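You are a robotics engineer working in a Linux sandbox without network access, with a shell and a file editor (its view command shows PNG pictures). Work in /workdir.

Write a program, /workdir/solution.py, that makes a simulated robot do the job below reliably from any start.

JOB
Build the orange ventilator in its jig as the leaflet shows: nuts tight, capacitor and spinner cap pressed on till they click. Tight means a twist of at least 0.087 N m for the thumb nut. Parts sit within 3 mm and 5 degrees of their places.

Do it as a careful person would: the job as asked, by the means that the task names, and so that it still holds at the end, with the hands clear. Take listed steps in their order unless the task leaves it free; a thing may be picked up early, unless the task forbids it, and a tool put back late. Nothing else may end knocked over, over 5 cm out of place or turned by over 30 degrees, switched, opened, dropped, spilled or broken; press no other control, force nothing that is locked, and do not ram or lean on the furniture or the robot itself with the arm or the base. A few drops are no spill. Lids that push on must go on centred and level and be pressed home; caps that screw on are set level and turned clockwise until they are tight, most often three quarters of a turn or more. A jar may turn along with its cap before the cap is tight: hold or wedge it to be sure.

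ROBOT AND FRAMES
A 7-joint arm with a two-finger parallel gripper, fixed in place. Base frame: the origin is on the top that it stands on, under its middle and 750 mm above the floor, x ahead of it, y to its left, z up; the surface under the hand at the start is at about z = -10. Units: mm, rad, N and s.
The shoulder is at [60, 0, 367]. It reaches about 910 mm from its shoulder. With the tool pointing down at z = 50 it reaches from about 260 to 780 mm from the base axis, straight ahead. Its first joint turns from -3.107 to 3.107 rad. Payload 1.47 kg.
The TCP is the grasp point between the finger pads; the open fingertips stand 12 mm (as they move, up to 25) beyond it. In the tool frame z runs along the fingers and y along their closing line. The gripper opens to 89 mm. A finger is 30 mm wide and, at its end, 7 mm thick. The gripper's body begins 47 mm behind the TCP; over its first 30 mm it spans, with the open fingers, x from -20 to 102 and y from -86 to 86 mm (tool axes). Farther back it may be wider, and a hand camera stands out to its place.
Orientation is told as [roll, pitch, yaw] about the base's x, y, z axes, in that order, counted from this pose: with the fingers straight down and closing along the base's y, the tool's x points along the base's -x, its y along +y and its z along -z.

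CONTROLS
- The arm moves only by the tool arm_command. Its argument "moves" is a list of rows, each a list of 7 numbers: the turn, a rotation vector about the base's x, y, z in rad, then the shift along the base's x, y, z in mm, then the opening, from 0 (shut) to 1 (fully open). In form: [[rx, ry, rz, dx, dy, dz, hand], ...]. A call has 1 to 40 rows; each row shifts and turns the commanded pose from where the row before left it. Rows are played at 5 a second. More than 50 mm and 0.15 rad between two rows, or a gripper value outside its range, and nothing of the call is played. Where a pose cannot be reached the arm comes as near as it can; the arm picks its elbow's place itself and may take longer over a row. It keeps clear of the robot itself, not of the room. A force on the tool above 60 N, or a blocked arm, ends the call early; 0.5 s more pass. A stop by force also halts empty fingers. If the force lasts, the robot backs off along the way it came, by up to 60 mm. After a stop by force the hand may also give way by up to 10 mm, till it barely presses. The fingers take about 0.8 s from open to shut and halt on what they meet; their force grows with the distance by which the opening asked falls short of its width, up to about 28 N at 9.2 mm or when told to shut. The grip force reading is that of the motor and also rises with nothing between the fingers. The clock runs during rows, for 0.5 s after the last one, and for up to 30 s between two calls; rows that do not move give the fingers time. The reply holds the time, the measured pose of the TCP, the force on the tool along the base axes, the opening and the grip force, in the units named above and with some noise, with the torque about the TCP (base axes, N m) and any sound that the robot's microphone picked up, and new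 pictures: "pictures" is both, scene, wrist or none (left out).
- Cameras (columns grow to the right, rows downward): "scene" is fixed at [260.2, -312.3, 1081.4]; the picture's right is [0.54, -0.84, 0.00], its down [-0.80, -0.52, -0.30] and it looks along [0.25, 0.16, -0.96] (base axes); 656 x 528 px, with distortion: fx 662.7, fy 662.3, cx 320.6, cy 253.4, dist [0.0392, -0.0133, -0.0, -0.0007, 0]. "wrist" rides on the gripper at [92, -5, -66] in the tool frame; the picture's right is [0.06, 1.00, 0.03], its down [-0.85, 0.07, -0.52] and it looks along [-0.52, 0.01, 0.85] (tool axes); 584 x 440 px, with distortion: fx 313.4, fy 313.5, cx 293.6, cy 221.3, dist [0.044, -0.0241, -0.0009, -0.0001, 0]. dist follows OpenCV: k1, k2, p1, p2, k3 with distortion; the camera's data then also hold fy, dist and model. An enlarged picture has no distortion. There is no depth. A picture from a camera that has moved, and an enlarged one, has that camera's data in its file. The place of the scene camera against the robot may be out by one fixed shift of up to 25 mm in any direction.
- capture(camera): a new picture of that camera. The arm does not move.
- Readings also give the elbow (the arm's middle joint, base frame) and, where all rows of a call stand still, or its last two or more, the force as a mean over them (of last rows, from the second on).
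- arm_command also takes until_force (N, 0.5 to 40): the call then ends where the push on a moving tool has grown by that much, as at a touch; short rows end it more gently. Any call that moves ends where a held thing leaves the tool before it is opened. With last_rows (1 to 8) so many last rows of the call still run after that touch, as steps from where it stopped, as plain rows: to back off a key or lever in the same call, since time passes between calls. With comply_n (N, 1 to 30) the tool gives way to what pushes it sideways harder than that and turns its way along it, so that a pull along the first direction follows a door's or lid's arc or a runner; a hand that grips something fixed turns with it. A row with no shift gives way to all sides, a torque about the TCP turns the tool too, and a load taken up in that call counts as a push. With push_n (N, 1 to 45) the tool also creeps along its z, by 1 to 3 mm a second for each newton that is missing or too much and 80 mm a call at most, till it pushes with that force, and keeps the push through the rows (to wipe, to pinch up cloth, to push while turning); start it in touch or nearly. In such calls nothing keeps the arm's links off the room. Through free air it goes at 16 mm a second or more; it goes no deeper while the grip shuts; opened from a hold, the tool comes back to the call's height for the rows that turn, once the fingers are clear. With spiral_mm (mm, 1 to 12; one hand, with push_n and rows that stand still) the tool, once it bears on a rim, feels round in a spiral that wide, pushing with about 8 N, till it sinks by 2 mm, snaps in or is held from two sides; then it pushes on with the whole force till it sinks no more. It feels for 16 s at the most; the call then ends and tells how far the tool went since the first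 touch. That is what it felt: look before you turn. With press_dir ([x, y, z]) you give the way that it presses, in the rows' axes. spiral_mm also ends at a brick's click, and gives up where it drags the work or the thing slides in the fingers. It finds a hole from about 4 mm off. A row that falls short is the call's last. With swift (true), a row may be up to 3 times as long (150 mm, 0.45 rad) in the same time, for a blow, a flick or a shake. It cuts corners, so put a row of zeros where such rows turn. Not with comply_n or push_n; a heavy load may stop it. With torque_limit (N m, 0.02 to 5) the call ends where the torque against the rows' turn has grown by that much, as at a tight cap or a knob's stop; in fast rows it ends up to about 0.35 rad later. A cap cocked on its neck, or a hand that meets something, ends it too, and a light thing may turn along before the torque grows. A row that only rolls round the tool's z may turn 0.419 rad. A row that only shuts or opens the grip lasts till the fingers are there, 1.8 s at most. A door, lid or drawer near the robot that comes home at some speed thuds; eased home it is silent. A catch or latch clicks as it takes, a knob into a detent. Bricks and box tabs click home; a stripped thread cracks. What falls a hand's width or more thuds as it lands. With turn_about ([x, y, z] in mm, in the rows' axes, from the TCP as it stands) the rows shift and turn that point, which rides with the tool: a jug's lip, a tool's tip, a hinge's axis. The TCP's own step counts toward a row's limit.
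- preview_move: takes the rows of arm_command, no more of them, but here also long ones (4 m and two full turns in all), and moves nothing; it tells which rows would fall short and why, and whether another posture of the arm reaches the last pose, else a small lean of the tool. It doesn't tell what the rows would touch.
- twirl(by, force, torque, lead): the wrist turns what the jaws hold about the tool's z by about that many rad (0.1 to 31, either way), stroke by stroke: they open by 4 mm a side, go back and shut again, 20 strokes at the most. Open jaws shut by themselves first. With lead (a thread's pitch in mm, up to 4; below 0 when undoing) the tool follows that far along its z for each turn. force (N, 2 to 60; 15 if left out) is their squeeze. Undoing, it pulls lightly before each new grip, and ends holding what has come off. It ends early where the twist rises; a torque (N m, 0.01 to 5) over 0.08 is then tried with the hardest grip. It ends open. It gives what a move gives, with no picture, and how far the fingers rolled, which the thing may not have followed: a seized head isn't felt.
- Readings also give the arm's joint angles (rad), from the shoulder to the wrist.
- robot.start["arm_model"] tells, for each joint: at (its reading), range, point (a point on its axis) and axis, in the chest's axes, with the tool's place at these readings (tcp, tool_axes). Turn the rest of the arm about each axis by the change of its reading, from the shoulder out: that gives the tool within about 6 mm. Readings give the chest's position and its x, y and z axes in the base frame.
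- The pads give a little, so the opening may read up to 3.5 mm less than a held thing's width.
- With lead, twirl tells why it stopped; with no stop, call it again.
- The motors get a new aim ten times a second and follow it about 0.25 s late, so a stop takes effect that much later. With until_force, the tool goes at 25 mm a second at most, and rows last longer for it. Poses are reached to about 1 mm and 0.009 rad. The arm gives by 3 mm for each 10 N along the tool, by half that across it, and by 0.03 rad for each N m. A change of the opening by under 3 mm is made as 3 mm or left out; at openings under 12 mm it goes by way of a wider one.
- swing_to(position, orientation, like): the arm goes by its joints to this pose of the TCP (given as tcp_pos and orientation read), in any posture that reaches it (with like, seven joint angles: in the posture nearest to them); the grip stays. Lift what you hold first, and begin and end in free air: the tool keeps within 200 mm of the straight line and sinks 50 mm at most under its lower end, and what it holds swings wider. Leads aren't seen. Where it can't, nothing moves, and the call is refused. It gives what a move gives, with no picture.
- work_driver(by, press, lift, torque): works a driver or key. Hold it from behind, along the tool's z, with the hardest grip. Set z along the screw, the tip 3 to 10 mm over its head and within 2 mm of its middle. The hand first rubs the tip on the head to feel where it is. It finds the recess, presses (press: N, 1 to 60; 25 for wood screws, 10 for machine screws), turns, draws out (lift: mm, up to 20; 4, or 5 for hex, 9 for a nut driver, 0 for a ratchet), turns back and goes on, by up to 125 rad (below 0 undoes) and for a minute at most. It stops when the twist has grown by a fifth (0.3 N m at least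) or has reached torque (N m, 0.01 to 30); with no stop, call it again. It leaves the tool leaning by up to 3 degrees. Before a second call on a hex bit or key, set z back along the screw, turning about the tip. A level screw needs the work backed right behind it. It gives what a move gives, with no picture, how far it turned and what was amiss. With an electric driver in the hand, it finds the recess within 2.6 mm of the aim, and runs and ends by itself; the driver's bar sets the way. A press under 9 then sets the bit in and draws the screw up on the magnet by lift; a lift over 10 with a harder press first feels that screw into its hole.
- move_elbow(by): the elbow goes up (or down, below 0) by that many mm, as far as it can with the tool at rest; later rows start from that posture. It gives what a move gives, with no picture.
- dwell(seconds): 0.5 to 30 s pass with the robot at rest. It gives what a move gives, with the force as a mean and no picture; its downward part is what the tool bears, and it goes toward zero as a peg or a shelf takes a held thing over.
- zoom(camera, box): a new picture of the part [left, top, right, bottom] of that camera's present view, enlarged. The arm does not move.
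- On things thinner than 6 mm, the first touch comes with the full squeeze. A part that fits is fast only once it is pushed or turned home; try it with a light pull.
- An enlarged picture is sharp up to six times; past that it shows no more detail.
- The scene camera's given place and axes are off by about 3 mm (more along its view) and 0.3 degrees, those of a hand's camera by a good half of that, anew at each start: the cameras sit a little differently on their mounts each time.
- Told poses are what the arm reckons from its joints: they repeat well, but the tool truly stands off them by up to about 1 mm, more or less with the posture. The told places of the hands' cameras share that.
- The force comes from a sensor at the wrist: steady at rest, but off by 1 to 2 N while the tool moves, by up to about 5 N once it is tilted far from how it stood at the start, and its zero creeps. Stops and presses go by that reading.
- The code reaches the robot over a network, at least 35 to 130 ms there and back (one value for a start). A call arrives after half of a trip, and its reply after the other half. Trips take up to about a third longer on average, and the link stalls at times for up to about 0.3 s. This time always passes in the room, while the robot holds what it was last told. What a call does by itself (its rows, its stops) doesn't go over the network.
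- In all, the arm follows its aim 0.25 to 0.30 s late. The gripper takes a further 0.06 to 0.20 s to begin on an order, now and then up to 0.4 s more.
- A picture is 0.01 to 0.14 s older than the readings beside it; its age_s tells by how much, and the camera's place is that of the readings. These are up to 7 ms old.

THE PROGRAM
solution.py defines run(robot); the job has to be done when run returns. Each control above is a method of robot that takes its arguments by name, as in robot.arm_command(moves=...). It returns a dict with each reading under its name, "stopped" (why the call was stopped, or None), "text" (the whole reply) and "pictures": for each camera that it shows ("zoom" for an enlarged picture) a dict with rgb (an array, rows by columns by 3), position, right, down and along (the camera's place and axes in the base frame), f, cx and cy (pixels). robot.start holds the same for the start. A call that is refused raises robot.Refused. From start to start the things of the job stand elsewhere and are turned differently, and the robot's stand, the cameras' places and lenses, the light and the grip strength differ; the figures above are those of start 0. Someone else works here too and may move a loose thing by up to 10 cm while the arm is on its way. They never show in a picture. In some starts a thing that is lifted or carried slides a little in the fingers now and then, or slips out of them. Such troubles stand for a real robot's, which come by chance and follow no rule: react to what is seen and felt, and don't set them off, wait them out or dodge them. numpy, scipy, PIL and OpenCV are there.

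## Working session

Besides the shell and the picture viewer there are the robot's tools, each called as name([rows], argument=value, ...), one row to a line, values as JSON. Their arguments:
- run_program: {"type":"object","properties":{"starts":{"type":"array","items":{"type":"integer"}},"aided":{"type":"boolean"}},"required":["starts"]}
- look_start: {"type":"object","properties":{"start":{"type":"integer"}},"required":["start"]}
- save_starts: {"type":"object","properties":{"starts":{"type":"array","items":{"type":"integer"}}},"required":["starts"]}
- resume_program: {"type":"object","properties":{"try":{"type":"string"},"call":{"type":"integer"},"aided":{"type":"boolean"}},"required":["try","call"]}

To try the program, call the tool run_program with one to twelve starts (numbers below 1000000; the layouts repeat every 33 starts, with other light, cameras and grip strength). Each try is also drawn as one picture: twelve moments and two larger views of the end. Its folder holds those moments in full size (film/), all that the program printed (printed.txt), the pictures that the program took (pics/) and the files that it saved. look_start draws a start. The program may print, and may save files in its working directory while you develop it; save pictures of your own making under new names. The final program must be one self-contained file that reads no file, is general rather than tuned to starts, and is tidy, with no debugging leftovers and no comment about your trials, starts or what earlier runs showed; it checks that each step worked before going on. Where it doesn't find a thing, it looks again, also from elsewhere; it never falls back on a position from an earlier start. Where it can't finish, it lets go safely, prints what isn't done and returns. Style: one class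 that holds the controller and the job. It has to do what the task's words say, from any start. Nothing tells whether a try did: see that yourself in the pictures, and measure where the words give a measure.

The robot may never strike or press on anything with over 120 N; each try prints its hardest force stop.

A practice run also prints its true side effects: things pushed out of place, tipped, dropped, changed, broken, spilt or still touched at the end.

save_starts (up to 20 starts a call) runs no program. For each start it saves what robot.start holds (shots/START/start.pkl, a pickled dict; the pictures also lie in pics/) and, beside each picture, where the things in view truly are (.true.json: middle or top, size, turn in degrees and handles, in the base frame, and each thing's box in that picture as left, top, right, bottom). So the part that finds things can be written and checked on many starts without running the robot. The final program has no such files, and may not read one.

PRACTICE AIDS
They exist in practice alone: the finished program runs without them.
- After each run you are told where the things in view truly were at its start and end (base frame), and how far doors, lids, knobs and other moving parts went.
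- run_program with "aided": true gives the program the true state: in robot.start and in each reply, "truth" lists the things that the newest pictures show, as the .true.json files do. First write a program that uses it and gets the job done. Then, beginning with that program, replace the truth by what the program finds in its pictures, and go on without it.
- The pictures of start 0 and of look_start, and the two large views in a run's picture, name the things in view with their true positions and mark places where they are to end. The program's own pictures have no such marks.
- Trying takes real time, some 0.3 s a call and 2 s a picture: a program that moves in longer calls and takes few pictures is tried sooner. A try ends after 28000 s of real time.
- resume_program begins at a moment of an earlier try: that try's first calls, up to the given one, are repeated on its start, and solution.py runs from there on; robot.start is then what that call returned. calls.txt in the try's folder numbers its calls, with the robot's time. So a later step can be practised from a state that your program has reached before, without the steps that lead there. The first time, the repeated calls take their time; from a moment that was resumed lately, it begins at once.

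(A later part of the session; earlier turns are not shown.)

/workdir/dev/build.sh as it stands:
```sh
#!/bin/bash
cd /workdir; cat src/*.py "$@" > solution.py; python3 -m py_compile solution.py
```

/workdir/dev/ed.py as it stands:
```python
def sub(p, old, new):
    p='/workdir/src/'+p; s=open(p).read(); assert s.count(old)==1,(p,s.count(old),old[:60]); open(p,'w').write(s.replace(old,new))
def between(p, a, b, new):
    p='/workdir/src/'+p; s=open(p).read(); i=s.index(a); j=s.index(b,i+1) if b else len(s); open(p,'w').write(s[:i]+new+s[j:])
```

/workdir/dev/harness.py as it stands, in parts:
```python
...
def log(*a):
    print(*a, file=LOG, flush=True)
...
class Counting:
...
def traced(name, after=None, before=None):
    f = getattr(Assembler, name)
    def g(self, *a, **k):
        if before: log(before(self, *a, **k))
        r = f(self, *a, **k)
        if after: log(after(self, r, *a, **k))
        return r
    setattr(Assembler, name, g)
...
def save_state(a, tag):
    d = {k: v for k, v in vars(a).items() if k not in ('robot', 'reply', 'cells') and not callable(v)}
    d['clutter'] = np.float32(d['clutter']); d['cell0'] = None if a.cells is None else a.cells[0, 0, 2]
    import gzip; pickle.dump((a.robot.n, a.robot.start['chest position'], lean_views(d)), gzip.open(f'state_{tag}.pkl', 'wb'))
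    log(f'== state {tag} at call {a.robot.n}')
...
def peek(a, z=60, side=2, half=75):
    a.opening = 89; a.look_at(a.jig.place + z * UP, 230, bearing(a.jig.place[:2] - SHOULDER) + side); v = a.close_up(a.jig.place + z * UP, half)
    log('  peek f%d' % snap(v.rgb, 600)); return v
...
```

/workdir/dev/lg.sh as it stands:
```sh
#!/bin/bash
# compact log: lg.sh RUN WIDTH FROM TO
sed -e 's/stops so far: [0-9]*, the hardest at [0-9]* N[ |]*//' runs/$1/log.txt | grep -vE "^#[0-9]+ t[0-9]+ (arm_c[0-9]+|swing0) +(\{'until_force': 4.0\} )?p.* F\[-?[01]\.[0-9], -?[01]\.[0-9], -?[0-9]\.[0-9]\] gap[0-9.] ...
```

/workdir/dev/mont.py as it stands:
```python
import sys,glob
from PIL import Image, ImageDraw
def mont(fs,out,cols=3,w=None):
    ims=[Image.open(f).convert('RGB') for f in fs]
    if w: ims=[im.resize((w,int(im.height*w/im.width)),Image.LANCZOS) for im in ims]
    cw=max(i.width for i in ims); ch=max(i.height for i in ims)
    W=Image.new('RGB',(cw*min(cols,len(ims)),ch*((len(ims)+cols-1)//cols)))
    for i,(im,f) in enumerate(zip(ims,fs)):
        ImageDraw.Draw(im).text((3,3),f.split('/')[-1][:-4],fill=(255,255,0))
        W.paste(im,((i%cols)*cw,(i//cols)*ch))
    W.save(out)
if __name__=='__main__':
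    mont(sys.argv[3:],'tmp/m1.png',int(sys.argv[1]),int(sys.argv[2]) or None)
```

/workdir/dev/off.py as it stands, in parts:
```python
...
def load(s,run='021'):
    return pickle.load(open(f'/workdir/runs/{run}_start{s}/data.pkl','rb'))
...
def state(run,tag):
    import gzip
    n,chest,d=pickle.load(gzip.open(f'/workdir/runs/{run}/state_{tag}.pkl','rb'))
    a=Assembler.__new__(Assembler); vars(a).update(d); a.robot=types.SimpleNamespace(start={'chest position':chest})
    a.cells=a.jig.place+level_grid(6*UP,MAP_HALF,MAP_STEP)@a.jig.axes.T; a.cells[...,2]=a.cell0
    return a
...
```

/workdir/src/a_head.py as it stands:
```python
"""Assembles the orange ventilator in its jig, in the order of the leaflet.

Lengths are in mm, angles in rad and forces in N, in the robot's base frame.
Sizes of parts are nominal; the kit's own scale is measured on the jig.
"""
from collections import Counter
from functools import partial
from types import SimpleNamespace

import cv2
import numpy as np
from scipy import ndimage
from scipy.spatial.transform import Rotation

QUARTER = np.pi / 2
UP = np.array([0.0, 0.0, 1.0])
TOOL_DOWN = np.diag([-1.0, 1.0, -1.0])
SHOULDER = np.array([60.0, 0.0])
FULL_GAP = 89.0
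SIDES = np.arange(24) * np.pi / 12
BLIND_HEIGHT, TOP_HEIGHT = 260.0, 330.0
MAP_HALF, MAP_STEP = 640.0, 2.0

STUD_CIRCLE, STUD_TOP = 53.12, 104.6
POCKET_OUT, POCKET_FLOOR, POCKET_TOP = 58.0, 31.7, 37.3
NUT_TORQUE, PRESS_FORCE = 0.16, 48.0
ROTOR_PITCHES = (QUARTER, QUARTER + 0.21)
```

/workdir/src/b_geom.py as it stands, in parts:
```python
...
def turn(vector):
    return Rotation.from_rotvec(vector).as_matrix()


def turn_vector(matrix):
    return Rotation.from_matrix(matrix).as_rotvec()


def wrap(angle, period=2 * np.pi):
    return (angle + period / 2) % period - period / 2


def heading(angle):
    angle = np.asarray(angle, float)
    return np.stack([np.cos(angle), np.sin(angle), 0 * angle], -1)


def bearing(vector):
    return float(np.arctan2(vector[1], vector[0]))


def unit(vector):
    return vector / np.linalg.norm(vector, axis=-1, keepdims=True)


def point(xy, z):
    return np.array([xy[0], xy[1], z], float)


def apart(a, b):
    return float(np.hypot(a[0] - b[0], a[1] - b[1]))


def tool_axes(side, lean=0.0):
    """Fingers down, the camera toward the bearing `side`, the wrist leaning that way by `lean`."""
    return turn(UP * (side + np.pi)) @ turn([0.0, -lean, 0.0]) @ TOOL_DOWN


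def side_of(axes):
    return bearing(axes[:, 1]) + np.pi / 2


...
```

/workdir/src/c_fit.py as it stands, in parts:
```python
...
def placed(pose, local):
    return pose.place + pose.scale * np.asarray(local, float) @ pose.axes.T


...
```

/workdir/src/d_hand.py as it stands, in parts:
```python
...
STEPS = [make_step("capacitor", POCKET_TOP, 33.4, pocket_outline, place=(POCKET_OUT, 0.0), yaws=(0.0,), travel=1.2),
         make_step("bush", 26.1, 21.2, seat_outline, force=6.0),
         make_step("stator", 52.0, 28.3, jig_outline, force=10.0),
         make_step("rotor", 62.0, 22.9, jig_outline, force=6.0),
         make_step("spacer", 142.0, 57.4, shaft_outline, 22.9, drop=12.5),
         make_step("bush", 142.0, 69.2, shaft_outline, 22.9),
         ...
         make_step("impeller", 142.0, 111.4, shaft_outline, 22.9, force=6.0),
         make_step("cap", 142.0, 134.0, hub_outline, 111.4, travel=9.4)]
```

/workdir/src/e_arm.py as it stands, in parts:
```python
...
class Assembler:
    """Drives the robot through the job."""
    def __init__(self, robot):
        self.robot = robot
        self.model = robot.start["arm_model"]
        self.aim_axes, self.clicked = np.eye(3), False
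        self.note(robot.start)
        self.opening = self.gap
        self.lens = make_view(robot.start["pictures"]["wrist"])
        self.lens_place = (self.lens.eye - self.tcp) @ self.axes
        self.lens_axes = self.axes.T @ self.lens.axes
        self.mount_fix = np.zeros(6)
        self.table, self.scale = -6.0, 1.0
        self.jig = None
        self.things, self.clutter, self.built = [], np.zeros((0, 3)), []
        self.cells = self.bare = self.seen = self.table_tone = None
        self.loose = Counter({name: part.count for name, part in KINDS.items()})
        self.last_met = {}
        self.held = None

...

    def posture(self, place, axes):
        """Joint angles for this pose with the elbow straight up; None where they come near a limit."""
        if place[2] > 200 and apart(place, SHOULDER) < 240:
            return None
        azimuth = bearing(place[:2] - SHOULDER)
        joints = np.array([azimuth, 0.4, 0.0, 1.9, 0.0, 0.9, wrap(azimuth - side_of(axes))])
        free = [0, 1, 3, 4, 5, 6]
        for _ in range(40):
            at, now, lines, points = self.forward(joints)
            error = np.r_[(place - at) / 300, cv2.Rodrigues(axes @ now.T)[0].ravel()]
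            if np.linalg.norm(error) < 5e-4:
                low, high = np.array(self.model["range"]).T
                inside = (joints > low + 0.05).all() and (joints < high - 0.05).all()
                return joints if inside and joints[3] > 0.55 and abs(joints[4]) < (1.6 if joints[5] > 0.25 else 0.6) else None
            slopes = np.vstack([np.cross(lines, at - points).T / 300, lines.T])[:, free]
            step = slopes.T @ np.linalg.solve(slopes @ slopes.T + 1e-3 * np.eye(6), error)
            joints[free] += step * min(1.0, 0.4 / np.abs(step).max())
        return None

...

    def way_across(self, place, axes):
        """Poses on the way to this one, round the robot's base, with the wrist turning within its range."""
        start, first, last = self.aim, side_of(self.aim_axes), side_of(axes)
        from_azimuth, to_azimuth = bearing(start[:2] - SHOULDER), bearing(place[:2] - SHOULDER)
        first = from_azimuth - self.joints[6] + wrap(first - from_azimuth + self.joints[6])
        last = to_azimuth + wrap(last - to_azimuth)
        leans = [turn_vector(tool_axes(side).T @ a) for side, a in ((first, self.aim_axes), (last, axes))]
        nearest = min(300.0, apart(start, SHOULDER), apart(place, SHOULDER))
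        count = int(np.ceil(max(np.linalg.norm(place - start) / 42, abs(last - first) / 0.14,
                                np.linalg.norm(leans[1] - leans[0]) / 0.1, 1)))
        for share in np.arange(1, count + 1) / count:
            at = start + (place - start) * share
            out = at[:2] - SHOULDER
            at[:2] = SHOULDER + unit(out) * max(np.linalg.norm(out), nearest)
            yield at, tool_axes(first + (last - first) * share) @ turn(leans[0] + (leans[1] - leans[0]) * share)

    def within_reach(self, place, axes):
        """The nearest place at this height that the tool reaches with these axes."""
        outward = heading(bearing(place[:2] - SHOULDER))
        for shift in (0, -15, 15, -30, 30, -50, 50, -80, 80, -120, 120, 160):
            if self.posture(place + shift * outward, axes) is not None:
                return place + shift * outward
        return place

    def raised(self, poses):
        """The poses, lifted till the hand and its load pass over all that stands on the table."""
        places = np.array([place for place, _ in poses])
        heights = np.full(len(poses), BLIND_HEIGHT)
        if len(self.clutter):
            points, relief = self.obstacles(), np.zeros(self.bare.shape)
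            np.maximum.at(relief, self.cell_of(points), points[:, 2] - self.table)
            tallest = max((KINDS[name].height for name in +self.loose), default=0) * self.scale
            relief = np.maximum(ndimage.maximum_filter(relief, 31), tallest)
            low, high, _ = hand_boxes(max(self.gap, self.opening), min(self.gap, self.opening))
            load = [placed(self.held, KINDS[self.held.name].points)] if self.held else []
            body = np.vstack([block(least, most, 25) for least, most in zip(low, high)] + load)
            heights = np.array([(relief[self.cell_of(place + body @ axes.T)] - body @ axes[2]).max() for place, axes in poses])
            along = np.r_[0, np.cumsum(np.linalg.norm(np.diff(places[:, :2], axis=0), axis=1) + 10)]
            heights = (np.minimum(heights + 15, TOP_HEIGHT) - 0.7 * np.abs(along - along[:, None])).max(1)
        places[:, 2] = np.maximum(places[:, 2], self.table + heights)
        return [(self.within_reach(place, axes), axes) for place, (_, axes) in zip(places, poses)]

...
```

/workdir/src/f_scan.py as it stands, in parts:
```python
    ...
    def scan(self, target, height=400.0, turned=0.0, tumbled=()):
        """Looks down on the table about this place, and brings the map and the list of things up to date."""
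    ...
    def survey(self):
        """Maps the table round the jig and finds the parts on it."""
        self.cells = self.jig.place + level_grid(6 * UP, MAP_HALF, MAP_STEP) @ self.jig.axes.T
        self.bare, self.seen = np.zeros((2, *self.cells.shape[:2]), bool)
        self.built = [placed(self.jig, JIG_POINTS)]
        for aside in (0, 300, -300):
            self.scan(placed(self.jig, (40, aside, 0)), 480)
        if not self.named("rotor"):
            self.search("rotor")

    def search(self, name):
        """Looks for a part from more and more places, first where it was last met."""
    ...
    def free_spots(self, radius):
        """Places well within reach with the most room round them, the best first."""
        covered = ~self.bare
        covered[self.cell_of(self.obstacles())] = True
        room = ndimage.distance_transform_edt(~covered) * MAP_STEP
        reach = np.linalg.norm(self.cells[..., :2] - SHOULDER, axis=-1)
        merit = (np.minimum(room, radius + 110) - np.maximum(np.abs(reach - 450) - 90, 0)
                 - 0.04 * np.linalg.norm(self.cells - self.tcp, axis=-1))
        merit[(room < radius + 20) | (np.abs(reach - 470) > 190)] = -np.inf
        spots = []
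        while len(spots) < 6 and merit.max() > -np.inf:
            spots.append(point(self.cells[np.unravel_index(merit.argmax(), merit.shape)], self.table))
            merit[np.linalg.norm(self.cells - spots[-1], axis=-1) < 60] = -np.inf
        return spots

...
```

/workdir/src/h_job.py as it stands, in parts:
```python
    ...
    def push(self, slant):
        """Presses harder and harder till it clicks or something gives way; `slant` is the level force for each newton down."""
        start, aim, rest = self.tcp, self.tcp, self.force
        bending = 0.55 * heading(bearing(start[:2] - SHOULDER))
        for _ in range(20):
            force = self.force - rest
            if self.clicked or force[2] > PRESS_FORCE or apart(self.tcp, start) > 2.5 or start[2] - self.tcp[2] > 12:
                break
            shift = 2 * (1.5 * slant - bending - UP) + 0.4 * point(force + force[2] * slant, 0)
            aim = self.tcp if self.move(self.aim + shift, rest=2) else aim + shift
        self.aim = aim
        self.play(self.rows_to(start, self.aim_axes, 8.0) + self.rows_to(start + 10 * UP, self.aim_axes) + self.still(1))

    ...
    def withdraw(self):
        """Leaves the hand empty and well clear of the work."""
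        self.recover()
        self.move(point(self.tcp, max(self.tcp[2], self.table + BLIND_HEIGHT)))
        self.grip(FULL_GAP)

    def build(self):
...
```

View /workdir/tmp/m1.png

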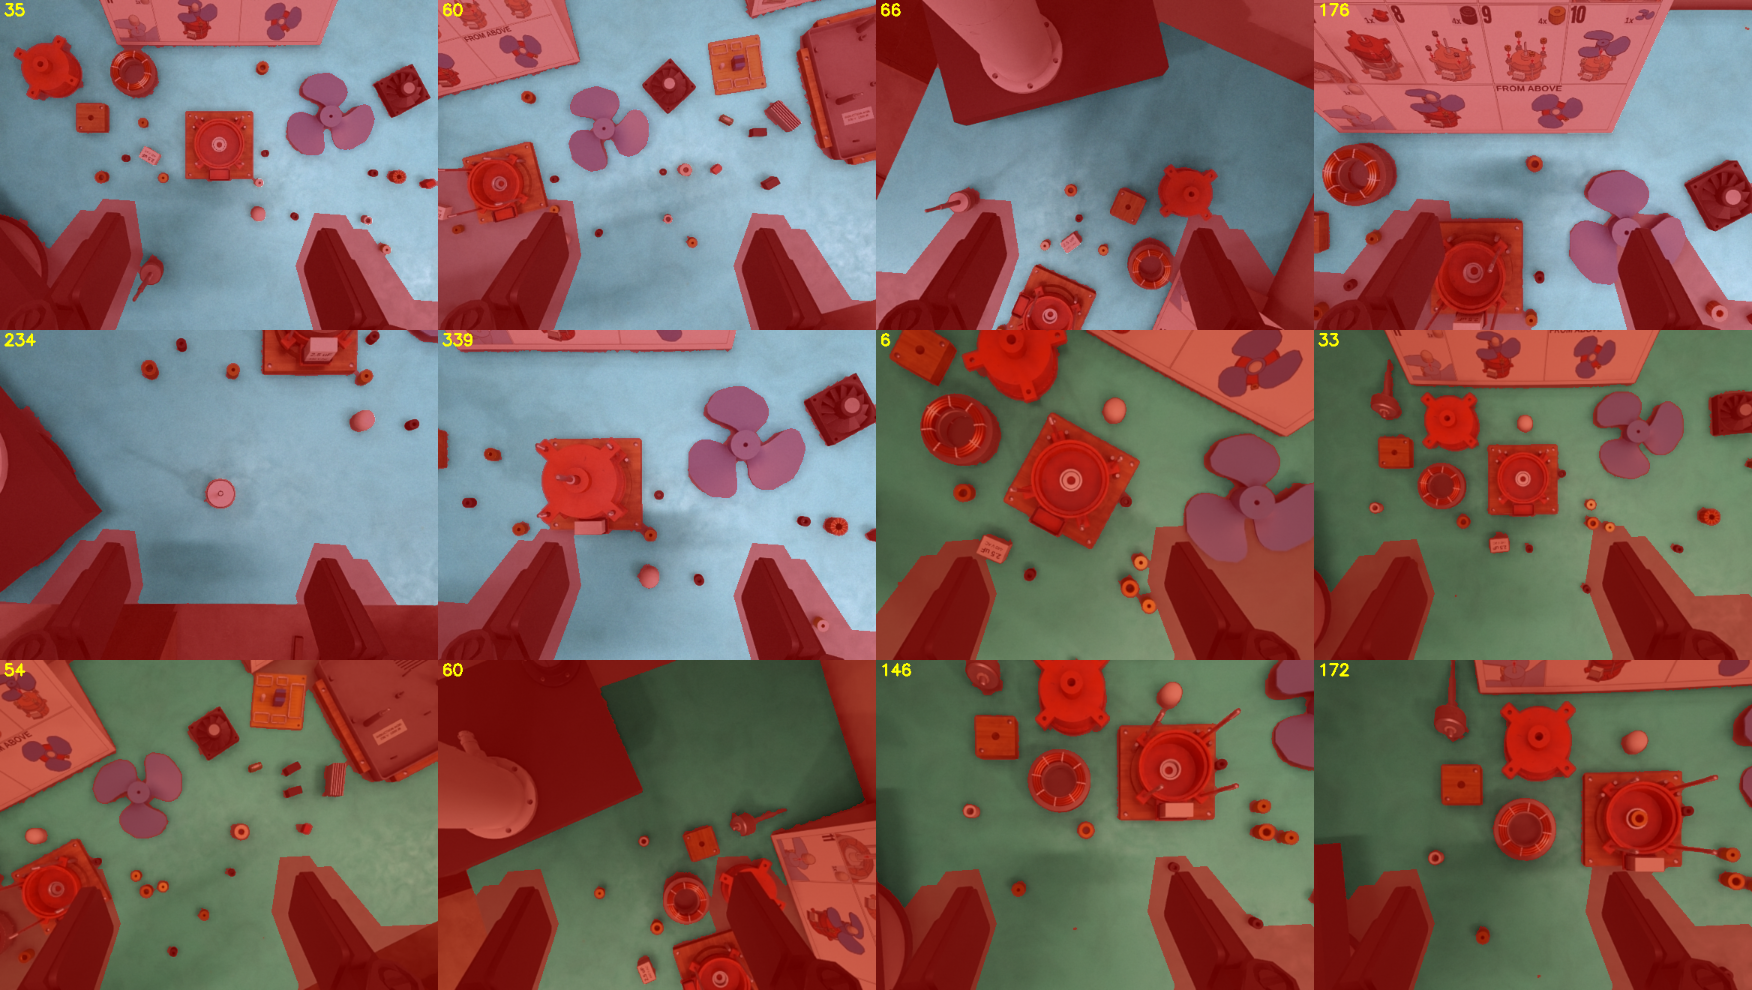

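```bash
cd /workdir && python3 - <<'E'
exec(open('/workdir/dev/ed.py').read())
between('e_arm.py','    def way_across(','    def raised(','''    def way_across(self, place, axes):
        """Poses on the way to this one, round the robot's base; the wrist turns far only with the fingers straight down."""
        azimuths = np.array([bearing(at[:2] - SHOULDER) for at in (self.aim, place)])
        middles = azimuths - [self.joints[6], 0.0]
        sides = middles + wrap([side_of(self.aim_axes), side_of(axes)] - middles)
        stops = [np.r_[at, side, turn_vector(tool_axes(side).T @ turned)]
                 for at, side, turned in zip((self.aim, place), sides, (self.aim_axes, axes))]
        if np.ptp(sides - azimuths) > 0.6:
            stops[1:1] = [np.r_[self.within_reach(stop[:3], tool_axes(azimuth)), stop[3], 0, 0, 0]
                          for stop, azimuth in zip(stops, azimuths)]
        for start, end in zip(stops, stops[1:]):
            change, nearest = end - start, min(300.0, apart(start, SHOULDER), apart(end, SHOULDER))
            count = max(np.linalg.norm(change[:3]) / 42, abs(change[3]) / 0.14, np.linalg.norm(change[4:]) / 0.12)
            for stop in np.linspace(start, end, int(np.ceil(count)) + 1)[1:]:
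                out = stop[:2] - SHOULDER
                yield point(SHOULDER + unit(out) * max(np.linalg.norm(out), nearest), stop[2]), tool_axes(stop[3]) @ turn(stop[4:])

    def within_reach(self, place, axes):
        """The nearest place at this height, toward the middle of the arm's range, that the tool reaches with these axes."""
        missing = MID_REACH - apart(place, SHOULDER)
        for shift in np.arange(0.0, min(abs(missing), 210), 20):
            near = place + np.sign(missing) * shift * heading(bearing(place[:2] - SHOULDER))
            if self.posture(near, axes) is not None:
                return near
        return place

''')
sub('a_head.py','BLIND_HEIGHT, TOP_HEIGHT = 260.0, 330.0','BLIND_HEIGHT, TOP_HEIGHT, MID_REACH = 260.0, 330.0, 450.0')
sub('e_arm.py','''    def posture(self, place, axes):
        """Joint angles for this pose with the elbow straight up; None where they come near a limit."""
        if place[2] > 200 and apart(place, SHOULDER) < 240:
''','''    def near_wall(self, place, axes):
        """Whether the hand, its camera or the wrist would pass the back or an end of the table, as far as that is known."""
        if self.bounds is None:
            return False
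        local = ((place + np.array([[0, 0, -60], [92, -5, -80], [0, 0, -260]]) @ axes.T - self.jig.place) @ self.jig.axes)[:, :2]
        radii = np.array([[90], [45], [80]])
        return (local - radii < self.bounds[0]).any() or (local + radii > self.bounds[1]).any()

    def posture(self, place, axes):
        """Joint angles for this pose with the elbow straight up; None where they come near a limit."""
        if place[2] > 200 and apart(place, SHOULDER) < 240 or self.near_wall(place, axes):
''')
sub('e_arm.py','self.cells = self.bare = self.seen = self.table_tone = None','self.cells = self.bare = self.seen = self.bounds = self.table_tone = None')
sub('f_scan.py','''            self.scan(placed(self.jig, (40, aside, 0)), 480)
''','''            self.scan(placed(self.jig, (40, aside, 0)), 480)
        top = ((self.cells[self.bare] - self.jig.place) @ self.jig.axes)[:, :2]
        self.bounds = top.min(0), top.max(0) + [np.inf, 0]
''')
sub('f_scan.py','np.abs(reach - 450) - 90','np.abs(reach - MID_REACH) - 90')
sub('d_hand.py','111.4, travel=9.4)','111.4, travel=1.2)')
sub('h_job.py','start[2] - self.tcp[2] > 12','start[2] - self.tcp[2] > 6')
E
grep -n "STEP 16" -A45 runs/032_start0/log.txt | cut -c1-170 | grep -v "F\[-\?0\.[0-9], -\?0\.[0-9], -\?0\.[0-9]\]" | tail -24; python3 -c "
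import json;print(json.load(open('/workdir/shots/0/pics/000_scene.true.json'))['things'][:2]); print([t['name'] for t in json.load(open('/workdir/shots/0/pics/000_scene.true.json'))['things']])"; cat runs/032_start0/printed.txt | cut -c1-300 | head -20
```

```text
534-#479 t824 arm_c3  p[489.2, -247.3, 76.4] e[-0.2,0.7,-0.6] r[0,0,3] F[0.6, 0.4, 1.0] gap67.8 gf0.0 q3=-0.0 
535-  f95 measure cap m0.90 at [ 490.74 -248.93  -10.37] moved [ 1.36 -0.96  0.  ] turn [ 0.  0. -0.] s1.005 
537-#482 t828 arm_c7 {'until_force': 4.0} p[490.8, -248.5, 17.5] e[0.1,0.4,0.2] r[1,0,3] F[0.6, 0.3, 1.1] gap40.0 gf0.0 q3=-0.0 
538-#483 t829 arm_c1  p[490.8, -248.5, 17.4] e[0.0,0.0,-0.1] r[0,0,3] F[0.6, 0.3, 1.2] gap28.2 gf28.3 q3=-0.0 
539-  f96 take cap m0.69 at [ 491.06 -249.45  -10.37] moved [ 0.32 -0.53  0.  ] turn [0. 0. 0.] s0.995 
541-  took cap off -165 lean 0.00 tips 2.5 pitch None gap 28.2 held [ 0.99 -0.   27.77]
545-  f97 check_load cap m0.61 at [518.86 -92.   149.9 ] moved [0.07 0.18 0.17] turn [-0.1 -0.7  0. ] s0.985 
546-  f98 check_load cap m0.64 at [518.85 -92.   149.93] moved [0.06 0.18 0.2 ] turn [-0.1 -0.6 -0. ] s0.987 
547-  f99 sight_seat  m0.64 at [516.99 -92.2  101.61] moved [-1.07  0.03  0.  ] turn [0. 0. 0.] s1.005 
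549-#492 t838 arm_c8 {'until_force': 5.0} p[517.1, -92.4, 152.5] e[0.8,-0.1,5.6] r[2,-3,4] F[0.6, 0.4, 1.7] gap28.2 gf28.0 q3=0.2 stopped in row 8: the force on the tool 
550-  put cap foot 134.6 (home 134.0) aside [ 0.92 -0.08]
551-#493 t840 arm_c1  p[516.1, -92.8, 152.7] e[-1.0,-0.4,0.2] r[2,-3,4] F[0.4, 0.1, 1.0] gap35.8 gf0.0 q3=0.2 
556-#498 t847 arm_c9 {'until_force': 2.0} p[517.6, -92.6, 171.4] e[0.6,-0.4,6.0] r[0,-3,4] F[0.3, 0.0, 1.1] gap0.0 gf22.3 q3=0.2 stopped in row 8: the force on the tool c
557-#499 t848 arm_c3  p[516.5, -92.3, 171.5] e[-0.0,0.1,2.1] r[-1,-7,4] F[0.2, 0.2, 3.9] gap0.0 gf22.1 q3=0.2 
558-#500 t849 arm_c3  p[516.9, -92.3, 171.5] e[1.5,-0.3,2.0] r[-2,-10,4] F[0.0, 0.4, 7.3] gap0.0 gf21.8 q3=0.2 
559-#501 t850 arm_c3  p[516.8, -92.4, 171.4] e[1.1,-0.5,1.9] r[-2,-12,4] F[-0.1, 0.4, 10.1] gap0.0 gf22.0 q3=0.2 
560-#502 t851 arm_c3  p[516.2, -92.3, 171.3] e[0.6,-0.3,1.9] r[-1,-4,0] F[0.3, 0.3, 13.3] gap0.0 gf22.4 q3=0.2 
561-#503 t852 arm_c3  p[516.4, -91.8, 171.2] e[1.3,0.2,1.9] r[-3,-7,1] F[0.1, 0.1, 16.5] gap0.0 gf21.8 q3=0.2 
562-#504 t854 arm_c3  p[515.8, -91.9, 171.2] e[0.6,-0.4,2.0] r[-4,-11,0] F[0.9, 0.1, 19.6] gap0.0 gf22.0 q3=0.2 
563-#505 t855 arm_c3  p[516.2, -91.9, 171.1] e[1.2,-0.3,1.9] r[-3,-7,0] F[0.4, 0.5, 22.9] gap0.0 gf22.1 q3=0.2 
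564-#506 t856 arm_c3  p[515.8, -92.0, 170.2] e[0.6,-0.5,1.1] r[-5,-10,0] F[0.8, 0.1, 24.4] gap0.0 gf22.1 q3=0.2 heard: snap
566-  f100 seen_seated cap m0.14 at [517.14 -91.95 115.23] moved [0.15 0.25 0.34] turn [0. 0. 0.] s1.005 
567-== state 17 at call 508
571-  peek f101
[{'name': 'bronze bush', 'centre': [294.0, 6.0, -3.0], 'size': [21.0, 21.0, 13.0], 'yaw': 50.0, 'tilt': 0, 'foot_top_z': [-10.0, 3.0], 'box': [166, 328, 180, 342]}, {'name': 'bronze bush', 'centre': [681.0, -26.0, -3.0], 'size': [21.0, 21.0, 13.0], 'yaw': 5.0, 'tilt': 0, 'foot_top_z': [-10.0, 3.0], 'box': [311, 160, 322, 174]}]
['bronze bush', 'bronze bush', 'wound stator', 'motor rotor', 'nylon spacer', 'front shell', 'black grommet', 'black grommet', 'black grommet', 'black grommet', 'fan impeller', 'thumb nut', 'thumb nut', 'thumb nut', 'thumb nut', 'run capacitor']
```

```bash
cd /workdir && cat > dev/t1.py <<'E'
traced('do', lambda a, r, s: save_state(a, [k for k, x in enumerate(STEPS) if x is s][0] + 1) or '')
traced('feel_table', lambda a, r: save_state(a, 0) or '')
def ending(a):
    peek(a, 80, 2.2, 85); peek(a, 80, -1.2, 85); a.withdraw()
@guarded
def run(robot):
    a = Assembler(Counting(robot)); a.build(); ending(a)
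E
cat > dev/sum.sh <<'E'
#!/bin/bash
# one-paragraph summary of runs
for r in "$@"; do python3 - $r <<'P'
import sys,re
L=open(f'/workdir/runs/{sys.argv[1]}/log.txt').read().split('\n'); out=[]; n=0; t=0; hard=0; call=0
for l in L:
    m=re.match(r'#(\d+) t(\d+)',l)
    if m: call,t=m.groups()
    if m and 'until_force' in l: n+=1
    m=re.search(r'hardest at (\d+)',l)
    if m and int(m[1])>hard: hard=int(m[1]); out.append(f'<HARD {hard} #{call}>')
    if 'heard' in l and 'thud' in l: out.append(f'<thud #{call}>')
    if l.startswith('== STEP'): out.append('|'+l.split()[2])
    if l.startswith('  took'):
        n=0; w=l.split(); 
        if w[w.index('pitch')+1]!='None': out.append('mv')
    if l.startswith('  put'): out.append(f"p{n}:{re.search(r'foot (\S+)',l)[1]}" if n>1 else '')
    if 'TROUBLE' in l: out.append(f'<{l[13:]} #{call}>')
    if 'Traceback' in l or 'REFUSED' in l: out.append('<<'+l[:80])
print(sys.argv[1],f't{t}',' '.join(x for x in out if x))
P
done
E
chmod +x dev/sum.sh; dev/sum.sh 032_start0 032_start8; dev/build.sh dev/harness.py dev/t1.py; python3 - <<'E'
exec(open('/workdir/dev/off.py').read())
a=state('032_start8',3); a.bounds=None
top = ((a.cells[a.bare] - a.jig.place) @ a.jig.axes)[:, :2]; a.bounds = top.min(0), top.max(0) + [np.inf, 0]; print(a.bounds)
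a.aim=np.array([179,430,48.]); a.aim_axes=tool_axes(-1.6); a.joints=a.posture(a.aim,a.aim_axes)
w=a.raised(a.raised([(a.aim,a.aim_axes),*a.way_across(np.array([200,480,70.]),tool_axes(1.5,-.9))]))
for p,x in w[::3]: print(p,round(side_of(x),2),x[2,2].round(2),a.posture(p,x) is not None)
E
```

```text
032_start0 t867 |0 mv mv |1 <<#146 swing_to REFUSED it found no way there; nothing moved |2 |3 |4 |5 |6 p2:49.2 |7 p2:83.6 |8 |9 mv |10 p2:83.6 |11 |15 |16
032_start8 t970 |0 mv |1 |2 <thud #156> <the stator slipped out of the fingers #156> |2 |3 mv <HARD 120 #210> <the arm did not get where it was sent #210> |3 |4 |5 |6 p2:49.7 |7 mv |8 |9 <the grommet is not where it was #381> |9 mv p2:82.7 |10 p2:83.2 |11 |15 |16 mv
(array([-380., -616.]), array([ inf, 640.]))
[179.   430.   145.96] 4.68 -1.0 True
[180.83 434.35 145.96] -1.33 -1.0 True
[183.57 440.87 145.96] -0.93 -1.0 True
[186.3  447.39 145.96] -0.52 -1.0 True
[189.04 453.91 145.96] -0.12 -1.0 True
[191.78 460.43 145.96] 0.29 -1.0 True
[194.52 466.96 145.96] 0.69 -1.0 True
[197.26 473.48 145.96] 1.1 -1.0 True
[200.   480.   145.96] 1.5 -1.0 True
[200.   480.   150.09] 1.5 -0.94 True
[200.   480.   152.07] 1.5 -0.78 False
```

run_program(starts=[1,2,3,4], aided=true)

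```text
start 1: the program ran to its end; ended at 1604 s after 636 calls; force stops 4, the hardest at 83 N; side effects: none; picture: runs/033_start1/film.png
truly, at the start (base frame, mm): bronze bush middle [377.0, -307.0, 4.0], turned -104.0 degrees; bronze bush middle [239.0, -119.0, 4.0], turned -159.0 degrees; wound stator middle [432.0, 72.0, 15.0], turned -42.0 degrees; motor rotor middle [350.0, 0.0, 57.0], turned -50.0 degrees; nylon spacer middle [343.0, -196.0, 3.0], turned 148.0 degrees; front shell middle [260.0, -280.0, 20.0], turned -44.0 degrees; black grommet middle [308.0, -147.0, 2.0], turned 61.0 degrees; black grommet middle [531.0, -146.0, 2.0], turned 43.0 degrees; black grommet middle [555.0, -102.0, 2.0], turned 76.0 degrees; black grommet middle [440.0, -263.0, 2.0], turned -124.0 degrees; fan impeller middle [610.0, -256.0, 7.0], turned 40.0 degrees; thumb nut middle [247.0, 177.0, 3.0], turned 58.0 degrees; thumb nut middle [447.0, -387.0, 3.0], turned 69.0 degrees; thumb nut middle [547.0, -20.0, 3.0], turned 59.0 degrees; thumb nut middle [489.0, -332.0, 3.0], turned 138.0 degrees; run capacitor middle [366.0, 161.0, 6.0], turned -156.0 degrees
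truly, at the end (base frame, mm): front shell middle [455.0, -102.0, 71.0], turned -41.0 degrees; black grommet middle [508.0, -98.0, 86.0], turned 51.0 degrees; black grommet middle [401.0, -106.0, 86.0], turned 124.0 degrees; fan impeller middle [456.0, -96.0, 121.0], turned 142.0 degrees; thumb nut middle [401.0, -107.0, 97.0], turned 106.0 degrees; thumb nut middle [450.0, -49.0, 97.0], turned 163.0 degrees; thumb nut middle [508.0, -98.0, 97.0], turned -55.0 degrees; run capacitor middle [416.0, -147.0, 42.0], turned -41.0 degrees; spinner cap middle [455.0, -103.0, 143.0], turned -58.0 degrees; rear shell middle [448.0, -110.0, 55.0], turned -41.0 degrees; leaflet middle [666.0, 109.0, 127.0], turned -42.0 degrees; ring choke middle [698.0, -342.0, 4.0], turned -72.0 degrees
Trying again: the capacitor is not where it was.
Trying again: the fingers met something over the cap.
Trying again: the fingers met something over the cap.
Trying again: the fingers met something over the cap.
Trying again: the fingers met something over the cap.
The ventilator is built.

start 2: the program ran to its end; ended at 1531 s after 620 calls; force stops 0; side effects: none; picture: runs/033_start2/film.png
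truly, at the start (base frame, mm): bronze bush middle [419.0, 141.0, 2.0], turned 30.0 degrees; bronze bush middle [473.0, -285.0, 2.0], turned -134.0 degrees; wound stator middle [351.0, 33.0, 13.0], turned -66.0 degrees; motor rotor middle [241.0, -191.0, 55.0], turned 177.0 degrees; nylon spacer middle [624.0, 3.0, 1.0], turned -154.0 degrees; front shell middle [477.0, 55.0, 19.0], turned -37.0 degrees; black grommet middle [571.0, -283.0, 0.0], turned -66.0 degrees; black grommet middle [526.0, 0.0, 0.0], turned -2.0 degrees; black grommet middle [313.0, -170.0, 0.0], turned 86.0 degrees; black grommet middle [398.0, -127.0, 0.0], turned 65.0 degrees; fan impeller middle [648.0, -179.0, 6.0], turned 41.0 degrees; thumb nut middle [422.0, -335.0, 1.0], turned 0.0 degrees; thumb nut middle [526.0, -284.0, 1.0], turned -122.0 degrees; thumb nut middle [728.0, -311.0, 1.0], turned -117.0 degrees; thumb nut middle [349.0, -191.0, 1.0], turned 13.0 degrees; run capacitor middle [467.0, -426.0, 4.0], turned 176.0 degrees
truly, at the end (base frame, mm): wound stator middle [493.0, -93.0, 42.0], turned -52.0 degrees; front shell middle [493.0, -93.0, 69.0], turned -46.0 degrees; black grommet middle [546.0, -94.0, 84.0], turned -20.0 degrees; black grommet middle [440.0, -92.0, 84.0], turned -37.0 degrees; fan impeller middle [494.0, -87.0, 118.0], turned 135.0 degrees; thumb nut middle [546.0, -95.0, 95.0], turned -142.0 degrees; thumb nut middle [440.0, -92.0, 95.0], turned 34.0 degrees; thumb nut middle [494.0, -40.0, 95.0], turned -127.0 degrees; run capacitor middle [451.0, -133.0, 40.0], turned 134.0 degrees; spinner cap middle [493.0, -93.0, 140.0], turned 123.0 degrees; rear shell middle [486.0, -100.0, 53.0], turned -46.0 degrees; leaflet middle [704.0, 111.0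, 124.0], turned -46.0 degrees; ring choke middle [732.0, -363.0, 2.0], turned -64.0 degrees; cooling fan middle [832.0, -267.0, 9.0], turned -101.0 degrees
Trying again: the nut slipped out of the fingers.
The ventilator is built.

start 3: the program ran to its end; ended at 1381 s after 532 calls; force stops 0; side effects: none; picture: runs/033_start3/film.png
truly, at the start (base frame, mm): bronze bush middle [428.0, -226.0, 3.0], turned -41.0 degrees; bronze bush middle [594.0, -240.0, 3.0], turned 41.0 degrees; wound stator middle [261.0, 201.0, 14.0], turned 70.0 degrees; motor rotor middle [359.0, -5.0, 56.0], turned 95.0 degrees; nylon spacer middle [571.0, -341.0, 2.0], turned -157.0 degrees; front shell middle [475.0, 61.0, 20.0], turned 42.0 degrees; black grommet middle [277.0, -147.0, 1.0], turned 93.0 degrees; black grommet middle [643.0, -243.0, 1.0], turned -59.0 degrees; black grommet middle [632.0, -325.0, 1.0], turned 20.0 degrees; black grommet middle [519.0, -240.0, 1.0], turned 29.0 degrees; fan impeller middle [732.0, -184.0, 7.0], turned -49.0 degrees; thumb nut middle [432.0, -307.0, 3.0], turned 157.0 degrees; thumb nut middle [380.0, -162.0, 3.0], turned -173.0 degrees; thumb nut middle [224.0, -32.0, 3.0], turned 177.0 degrees; thumb nut middle [546.0, -417.0, 3.0], turned -92.0 degrees; run capacitor middle [335.0, -214.0, 5.0], turned -6.0 degrees
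truly, at the end (base frame, mm): wound stator middle [525.0, -105.0, 43.0], turned 74.0 degrees; front shell middle [525.0, -105.0, 70.0], turned -41.0 degrees; black grommet middle [472.0, -108.0, 85.0], turned 171.0 degrees; black grommet middle [578.0, -101.0, 85.0], turned -40.0 degrees; black grommet middle [528.0, -158.0, 85.0], turned 99.0 degrees; fan impeller middle [520.0, -107.0, 119.0], turned -100.0 degrees; thumb nut middle [471.0, -108.0, 96.0], turned 42.0 degrees; thumb nut middle [521.0, -51.0, 96.0], turned 83.0 degrees; thumb nut middle [578.0, -101.0, 96.0], turned 144.0 degrees; run capacitor middle [486.0, -148.0, 41.0], turned 139.0 degrees; spinner cap middle [525.0, -105.0, 141.0], turned 130.0 degrees; rear shell middle [518.0, -112.0, 54.0], turned -41.0 degrees; leaflet middle [763.0, 81.0, 132.0], turned -40.0 degrees; ring choke middle [796.0, -345.0, 4.0], turned 17.0 degrees
The ventilator is built.

start 4: the program ran to its end; ended at 1311 s after 546 calls; force stops 0; side effects: none; picture: runs/033_start4/film.png
truly, at the start (base frame, mm): bronze bush middle [494.0, -399.0, 5.0], turned -58.0 degrees; bronze bush middle [646.0, -57.0, 5.0], turned 44.0 degrees; wound stator middle [248.0, -138.0, 17.0], turned -108.0 degrees; motor rotor middle [344.0, -38.0, 60.0], turned -165.0 degrees; nylon spacer middle [430.0, -353.0, 4.0], turned 174.0 degrees; front shell middle [445.0, 68.0, 22.0], turned -52.0 degrees; black grommet middle [444.0, -219.0, 3.0], turned 121.0 degrees; black grommet middle [545.0, 34.0, 3.0], turned -43.0 degrees; black grommet middle [425.0, 161.0, 3.0], turned 170.0 degrees; black grommet middle [611.0, -370.0, 3.0], turned 26.0 degrees; fan impeller middle [687.0, -202.0, 9.0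], turned -50.0 degrees; thumb nut middle [387.0, -51.0, 5.0], turned -90.0 degrees; thumb nut middle [589.0, -285.0, 5.0], turned 28.0 degrees; thumb nut middle [297.0, -187.0, 5.0], turned -165.0 degrees; thumb nut middle [561.0, -305.0, 5.0], turned 158.0 degrees; run capacitor middle [598.0, -35.0, 7.0], turned 82.0 degrees
truly, at the end (base frame, mm): wound stator middle [483.0, -118.0, 47.0], turned -30.0 degrees; front shell middle [483.0, -118.0, 75.0], turned -134.0 degrees; black grommet middle [483.0, -173.0, 90.0], turned -179.0 degrees; black grommet middle [538.0, -117.0, 90.0], turned -12.0 degrees; black grommet middle [428.0, -118.0, 90.0], turned 70.0 degrees; fan impeller middle [477.0, -120.0, 126.0], turned -105.0 degrees; thumb nut middle [427.0, -118.0, 101.0], turned 36.0 degrees; thumb nut middle [538.0, -117.0, 101.0], turned -105.0 degrees; thumb nut middle [482.0, -62.0, 101.0], turned 63.0 degrees; run capacitor middle [440.0, -161.0, 45.0], turned 136.0 degrees; spinner cap middle [483.0, -118.0, 148.0], turned 82.0 degrees; rear shell middle [475.0, -125.0, 59.0], turned -44.0 degrees; leaflet middle [688.0, 97.0, 130.0], turned -42.0 degrees; ring choke middle [723.0, -373.0, 5.0], turned -76.0 degrees; cooling fan middle [831.0, -330.0, 11.0], turned -38.0 degrees
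Trying again: the grommet is not where it was.
The ventilator is built.
```

```bash
cd /workdir; dev/sum.sh 033_start{1,2,3,4}; dev/lg.sh 033_start1 150 "STEP 16" | head -24; python3 dev/mont.py 4 400 $(for s in 1 2 3 4; do ls runs/033_start$s/f*.jpg | tail -2; done)
```

```text
033_start1 t1604 |0 mv <the capacitor is not where it was #86> |0 |1 |2 |3 |4 |5 mv |6 p2:50.6 |7 |8 mv |9 |10 mv |11 |12 |13 p2:98.0 |14 |15 |16 <HARD 72 #550> <the fingers met something over the cap #551> |16 <the fingers met something over the cap #564> |16 <the fingers met something over the cap #577> |16 <HARD 83 #589> <the fingers met something over the cap #590> |16
033_start2 t1531 |0 mv mv p2:33.5 |1 |2 |3 |4 |5 |6 p2:49.6 |7 |8 mv p5:81.7 |9 |10 mv |11 |12 p2:97.7 |13 mv <the nut slipped out of the fingers #476> |13 |14 |15 |16 <<#578 swing_to REFUSED it found no way there; nothing moved
033_start3 t1381 |0 mv |1 |2 |3 |4 |5 |6 p2:49.3 |7 |8 |9 |10 |11 |12 p2:98.0 |13 mv |14 |15 |16
033_start4 t1311 |0 mv mv |1 |2 |3 |4 |5 |6 p2:50.6 |7 |8 <the grommet is not where it was #297> |8 |9 |10 |11 p2:96.7 |12 |13 |14 |15 |16
== STEP 16 cap
#548 t1467 c4 p[313.3,-73.2,87.0] e[0.1,-1.1,4.1] F[-3.4,0.5,9.6] gap68.0 
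f101 measure cap m0.81 [-0.93 0.49 0. ] 
#550 t1468 c3 p[314.0,-73.4,78.5] e[1.8,-1.8,25.6] F[-7.8,2.0,3.9] gap51.5 st 3: the force on the tool passed its limit at 72 N (the readings are from
#551 t1469 c12 {uf4.0} p[315.0,-72.4,76.3] e[2.8,-0.8,52.1] F[0.2,-0.3,0.2] gap40.0 st 4: F
!! TROUBLE the fingers met something over the cap
== STEP 16 cap
#561 t1488 c3 p[311.1,-71.7,84.0] e[-1.1,-0.1,2.2] F[-4.1,0.1,6.7] gap67.5 
f102 measure cap m0.83 [0.13 1.3 0. ] 
#563 t1489 c3 p[317.6,-74.2,78.0] e[5.2,-3.9,26.2] F[-9.8,1.6,6.0] gap46.0 st 3: the force on the tool passed its limit at 72 N (the readings are from
#564 t1490 c12 {uf4.0} p[316.7,-70.9,78.0] e[4.3,-0.6,53.8] F[-1.6,0.2,2.5] gap40.0 st 3: F
!! TROUBLE the fingers met something over the cap
== STEP 16 cap
#574 t1510 c4 p[312.0,-70.8,84.2] e[-0.4,-0.5,2.4] F[-5.9,0.5,8.7] gap68.0 
f103 measure cap m0.82 [ 0.17 -1.05 0. ] 
#576 t1510 c3 p[314.9,-71.0,78.4] e[2.4,0.3,26.6] F[-2.5,3.1,3.4] gap58.5 st 2: the force on the tool passed its limit at 72 N (the readings are from 
#577 t1511 c12 {uf4.0} p[318.1,-73.6,81.1] e[5.6,-2.3,56.9] F[1.2,-0.3,-0.3] gap40.0 st 1: F
!! TROUBLE the fingers met something over the cap
== STEP 16 cap
#587 t1530 c3 p[310.3,-71.4,83.8] e[-2.2,-0.1,1.9] F[-6.4,0.7,8.4] gap67.5 
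f104 measure cap m0.83 [-0.08 1.19 0. ] 
#589 t1531 c3 p[314.0,-72.3,79.4] e[1.5,-2.2,27.5] F[0.8,-0.2,-0.6] gap53.2 st 2: the force on the tool passed its limit at 83 N (the readings are fro
#590 t1532 c12 {uf4.0} p[312.7,-70.7,76.1] e[0.2,-0.6,51.9] F[0.5,-0.1,0.1] gap40.0 st 4: F
!! TROUBLE the fingers met something over the cap
```

View /workdir/tmp/m1.png

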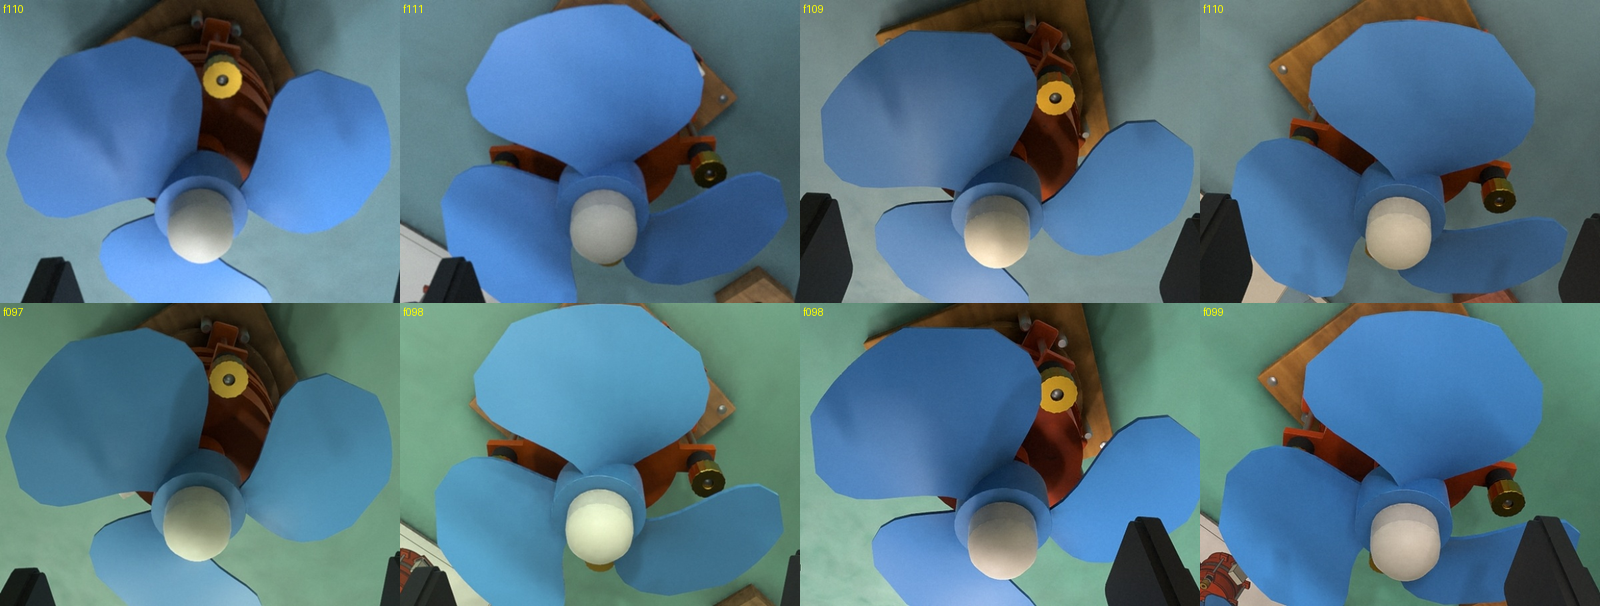

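```bash
cd /workdir && dev/lg.sh 033_start1 140 "STEP 0" "STEP 1 " | grep -v "^#" ; cat runs/033_start?/log.txt | grep -o "heard: .*" | sed 's/[0-9]//g' | cut -c1-50 | sort | uniq -c; python3 dev/mont.py 5 300 $(grep -A75 "STEP 0" runs/033_start1/log.txt | grep -oE "^  f[0-9]+ (measure|take) cap" | grep -oE "[0-9]+" | xargs printf "runs/033_start1/f%03d.jpg ") runs/033_start1/f101.jpg $(grep -A75 "STEP 0" runs/033_start3/log.txt | grep -oE "^  f[0-9]+ (measure|take) cap" | grep -oE "[0-9]+" | xargs printf "runs/033_start3/f%03d.jpg ")
```

```text
== STEP 0 capacitor
f4 measure capacitor m0.76 [0.65 1. 0. ] turn [-0. -0. 0.9] T [-1. 1. 1.2] tilt 90
f5 take capacitor m0.80 [-0.26 -0.24 0. ] T [0.3 1.3 1.2] tilt 90
took capacitor off -90 lean -0.96 tips 1.5 pitch 0.0 gap 34.5 held [ 1.48 0.59 36.82]
f6 check_load capacitor m0.67 [-0.33 0.75 0.29] turn [0.2 0.1 0. ] T [ 0.8 -0.9 1.3]
f7 check_load capacitor m0.82 [-0.34 1.6 -0.47] turn [-3.6 -1.6 0. ] T [ 1.1 -2.6 2.1]
f8 measure capacitor m0.00 [0. 0. 0.] T [-59.6 -50.4 0.1]
!! TROUBLE the capacitor is not where it was
== STEP 0 capacitor
id size 29 -> None 0.00
id size 29 -> None 0.00
id size 29 -> None 0.00
id size 28 -> None 0.00
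id size 27 -> None 0.00
id size 12 -> capacitor 0.67
f9 measure capacitor m0.93 [-1.39 0.78 0. ] turn [0. 0. 0.3] T [ 0.4 -1.1 0.2]
f10 take capacitor m0.61 [0.05 0.67 0. ] turn [0. 0. 0.1] T [ 0.4 -0.8 0.3]
took capacitor off -90 lean 0.00 tips 10.0 pitch None gap 34.5 held [-4.77 0.16 35.17]
f11 check_load capacitor m0.62 [-0.18 -0.13 -0.17] turn [-0.6 0.5 -0. ] T [0.8 0.6 1.1]
f12 check_load capacitor m0.62 [ 0.05 -0.27 -0.2 ] turn [-0.5 0.4 -0. ] T [0.6 0.7 1.1]
f13 sight_seat m0.61 [-0.32 -0.28 0. ] 
put capacitor foot 35.7 (home 33.4) aside [ 0.9 -0.15]
== state 1 at call 136

== STEP 1 bush
      7 heard: snap
      1 heard: snap | stops so far: , the hardest at  N
```

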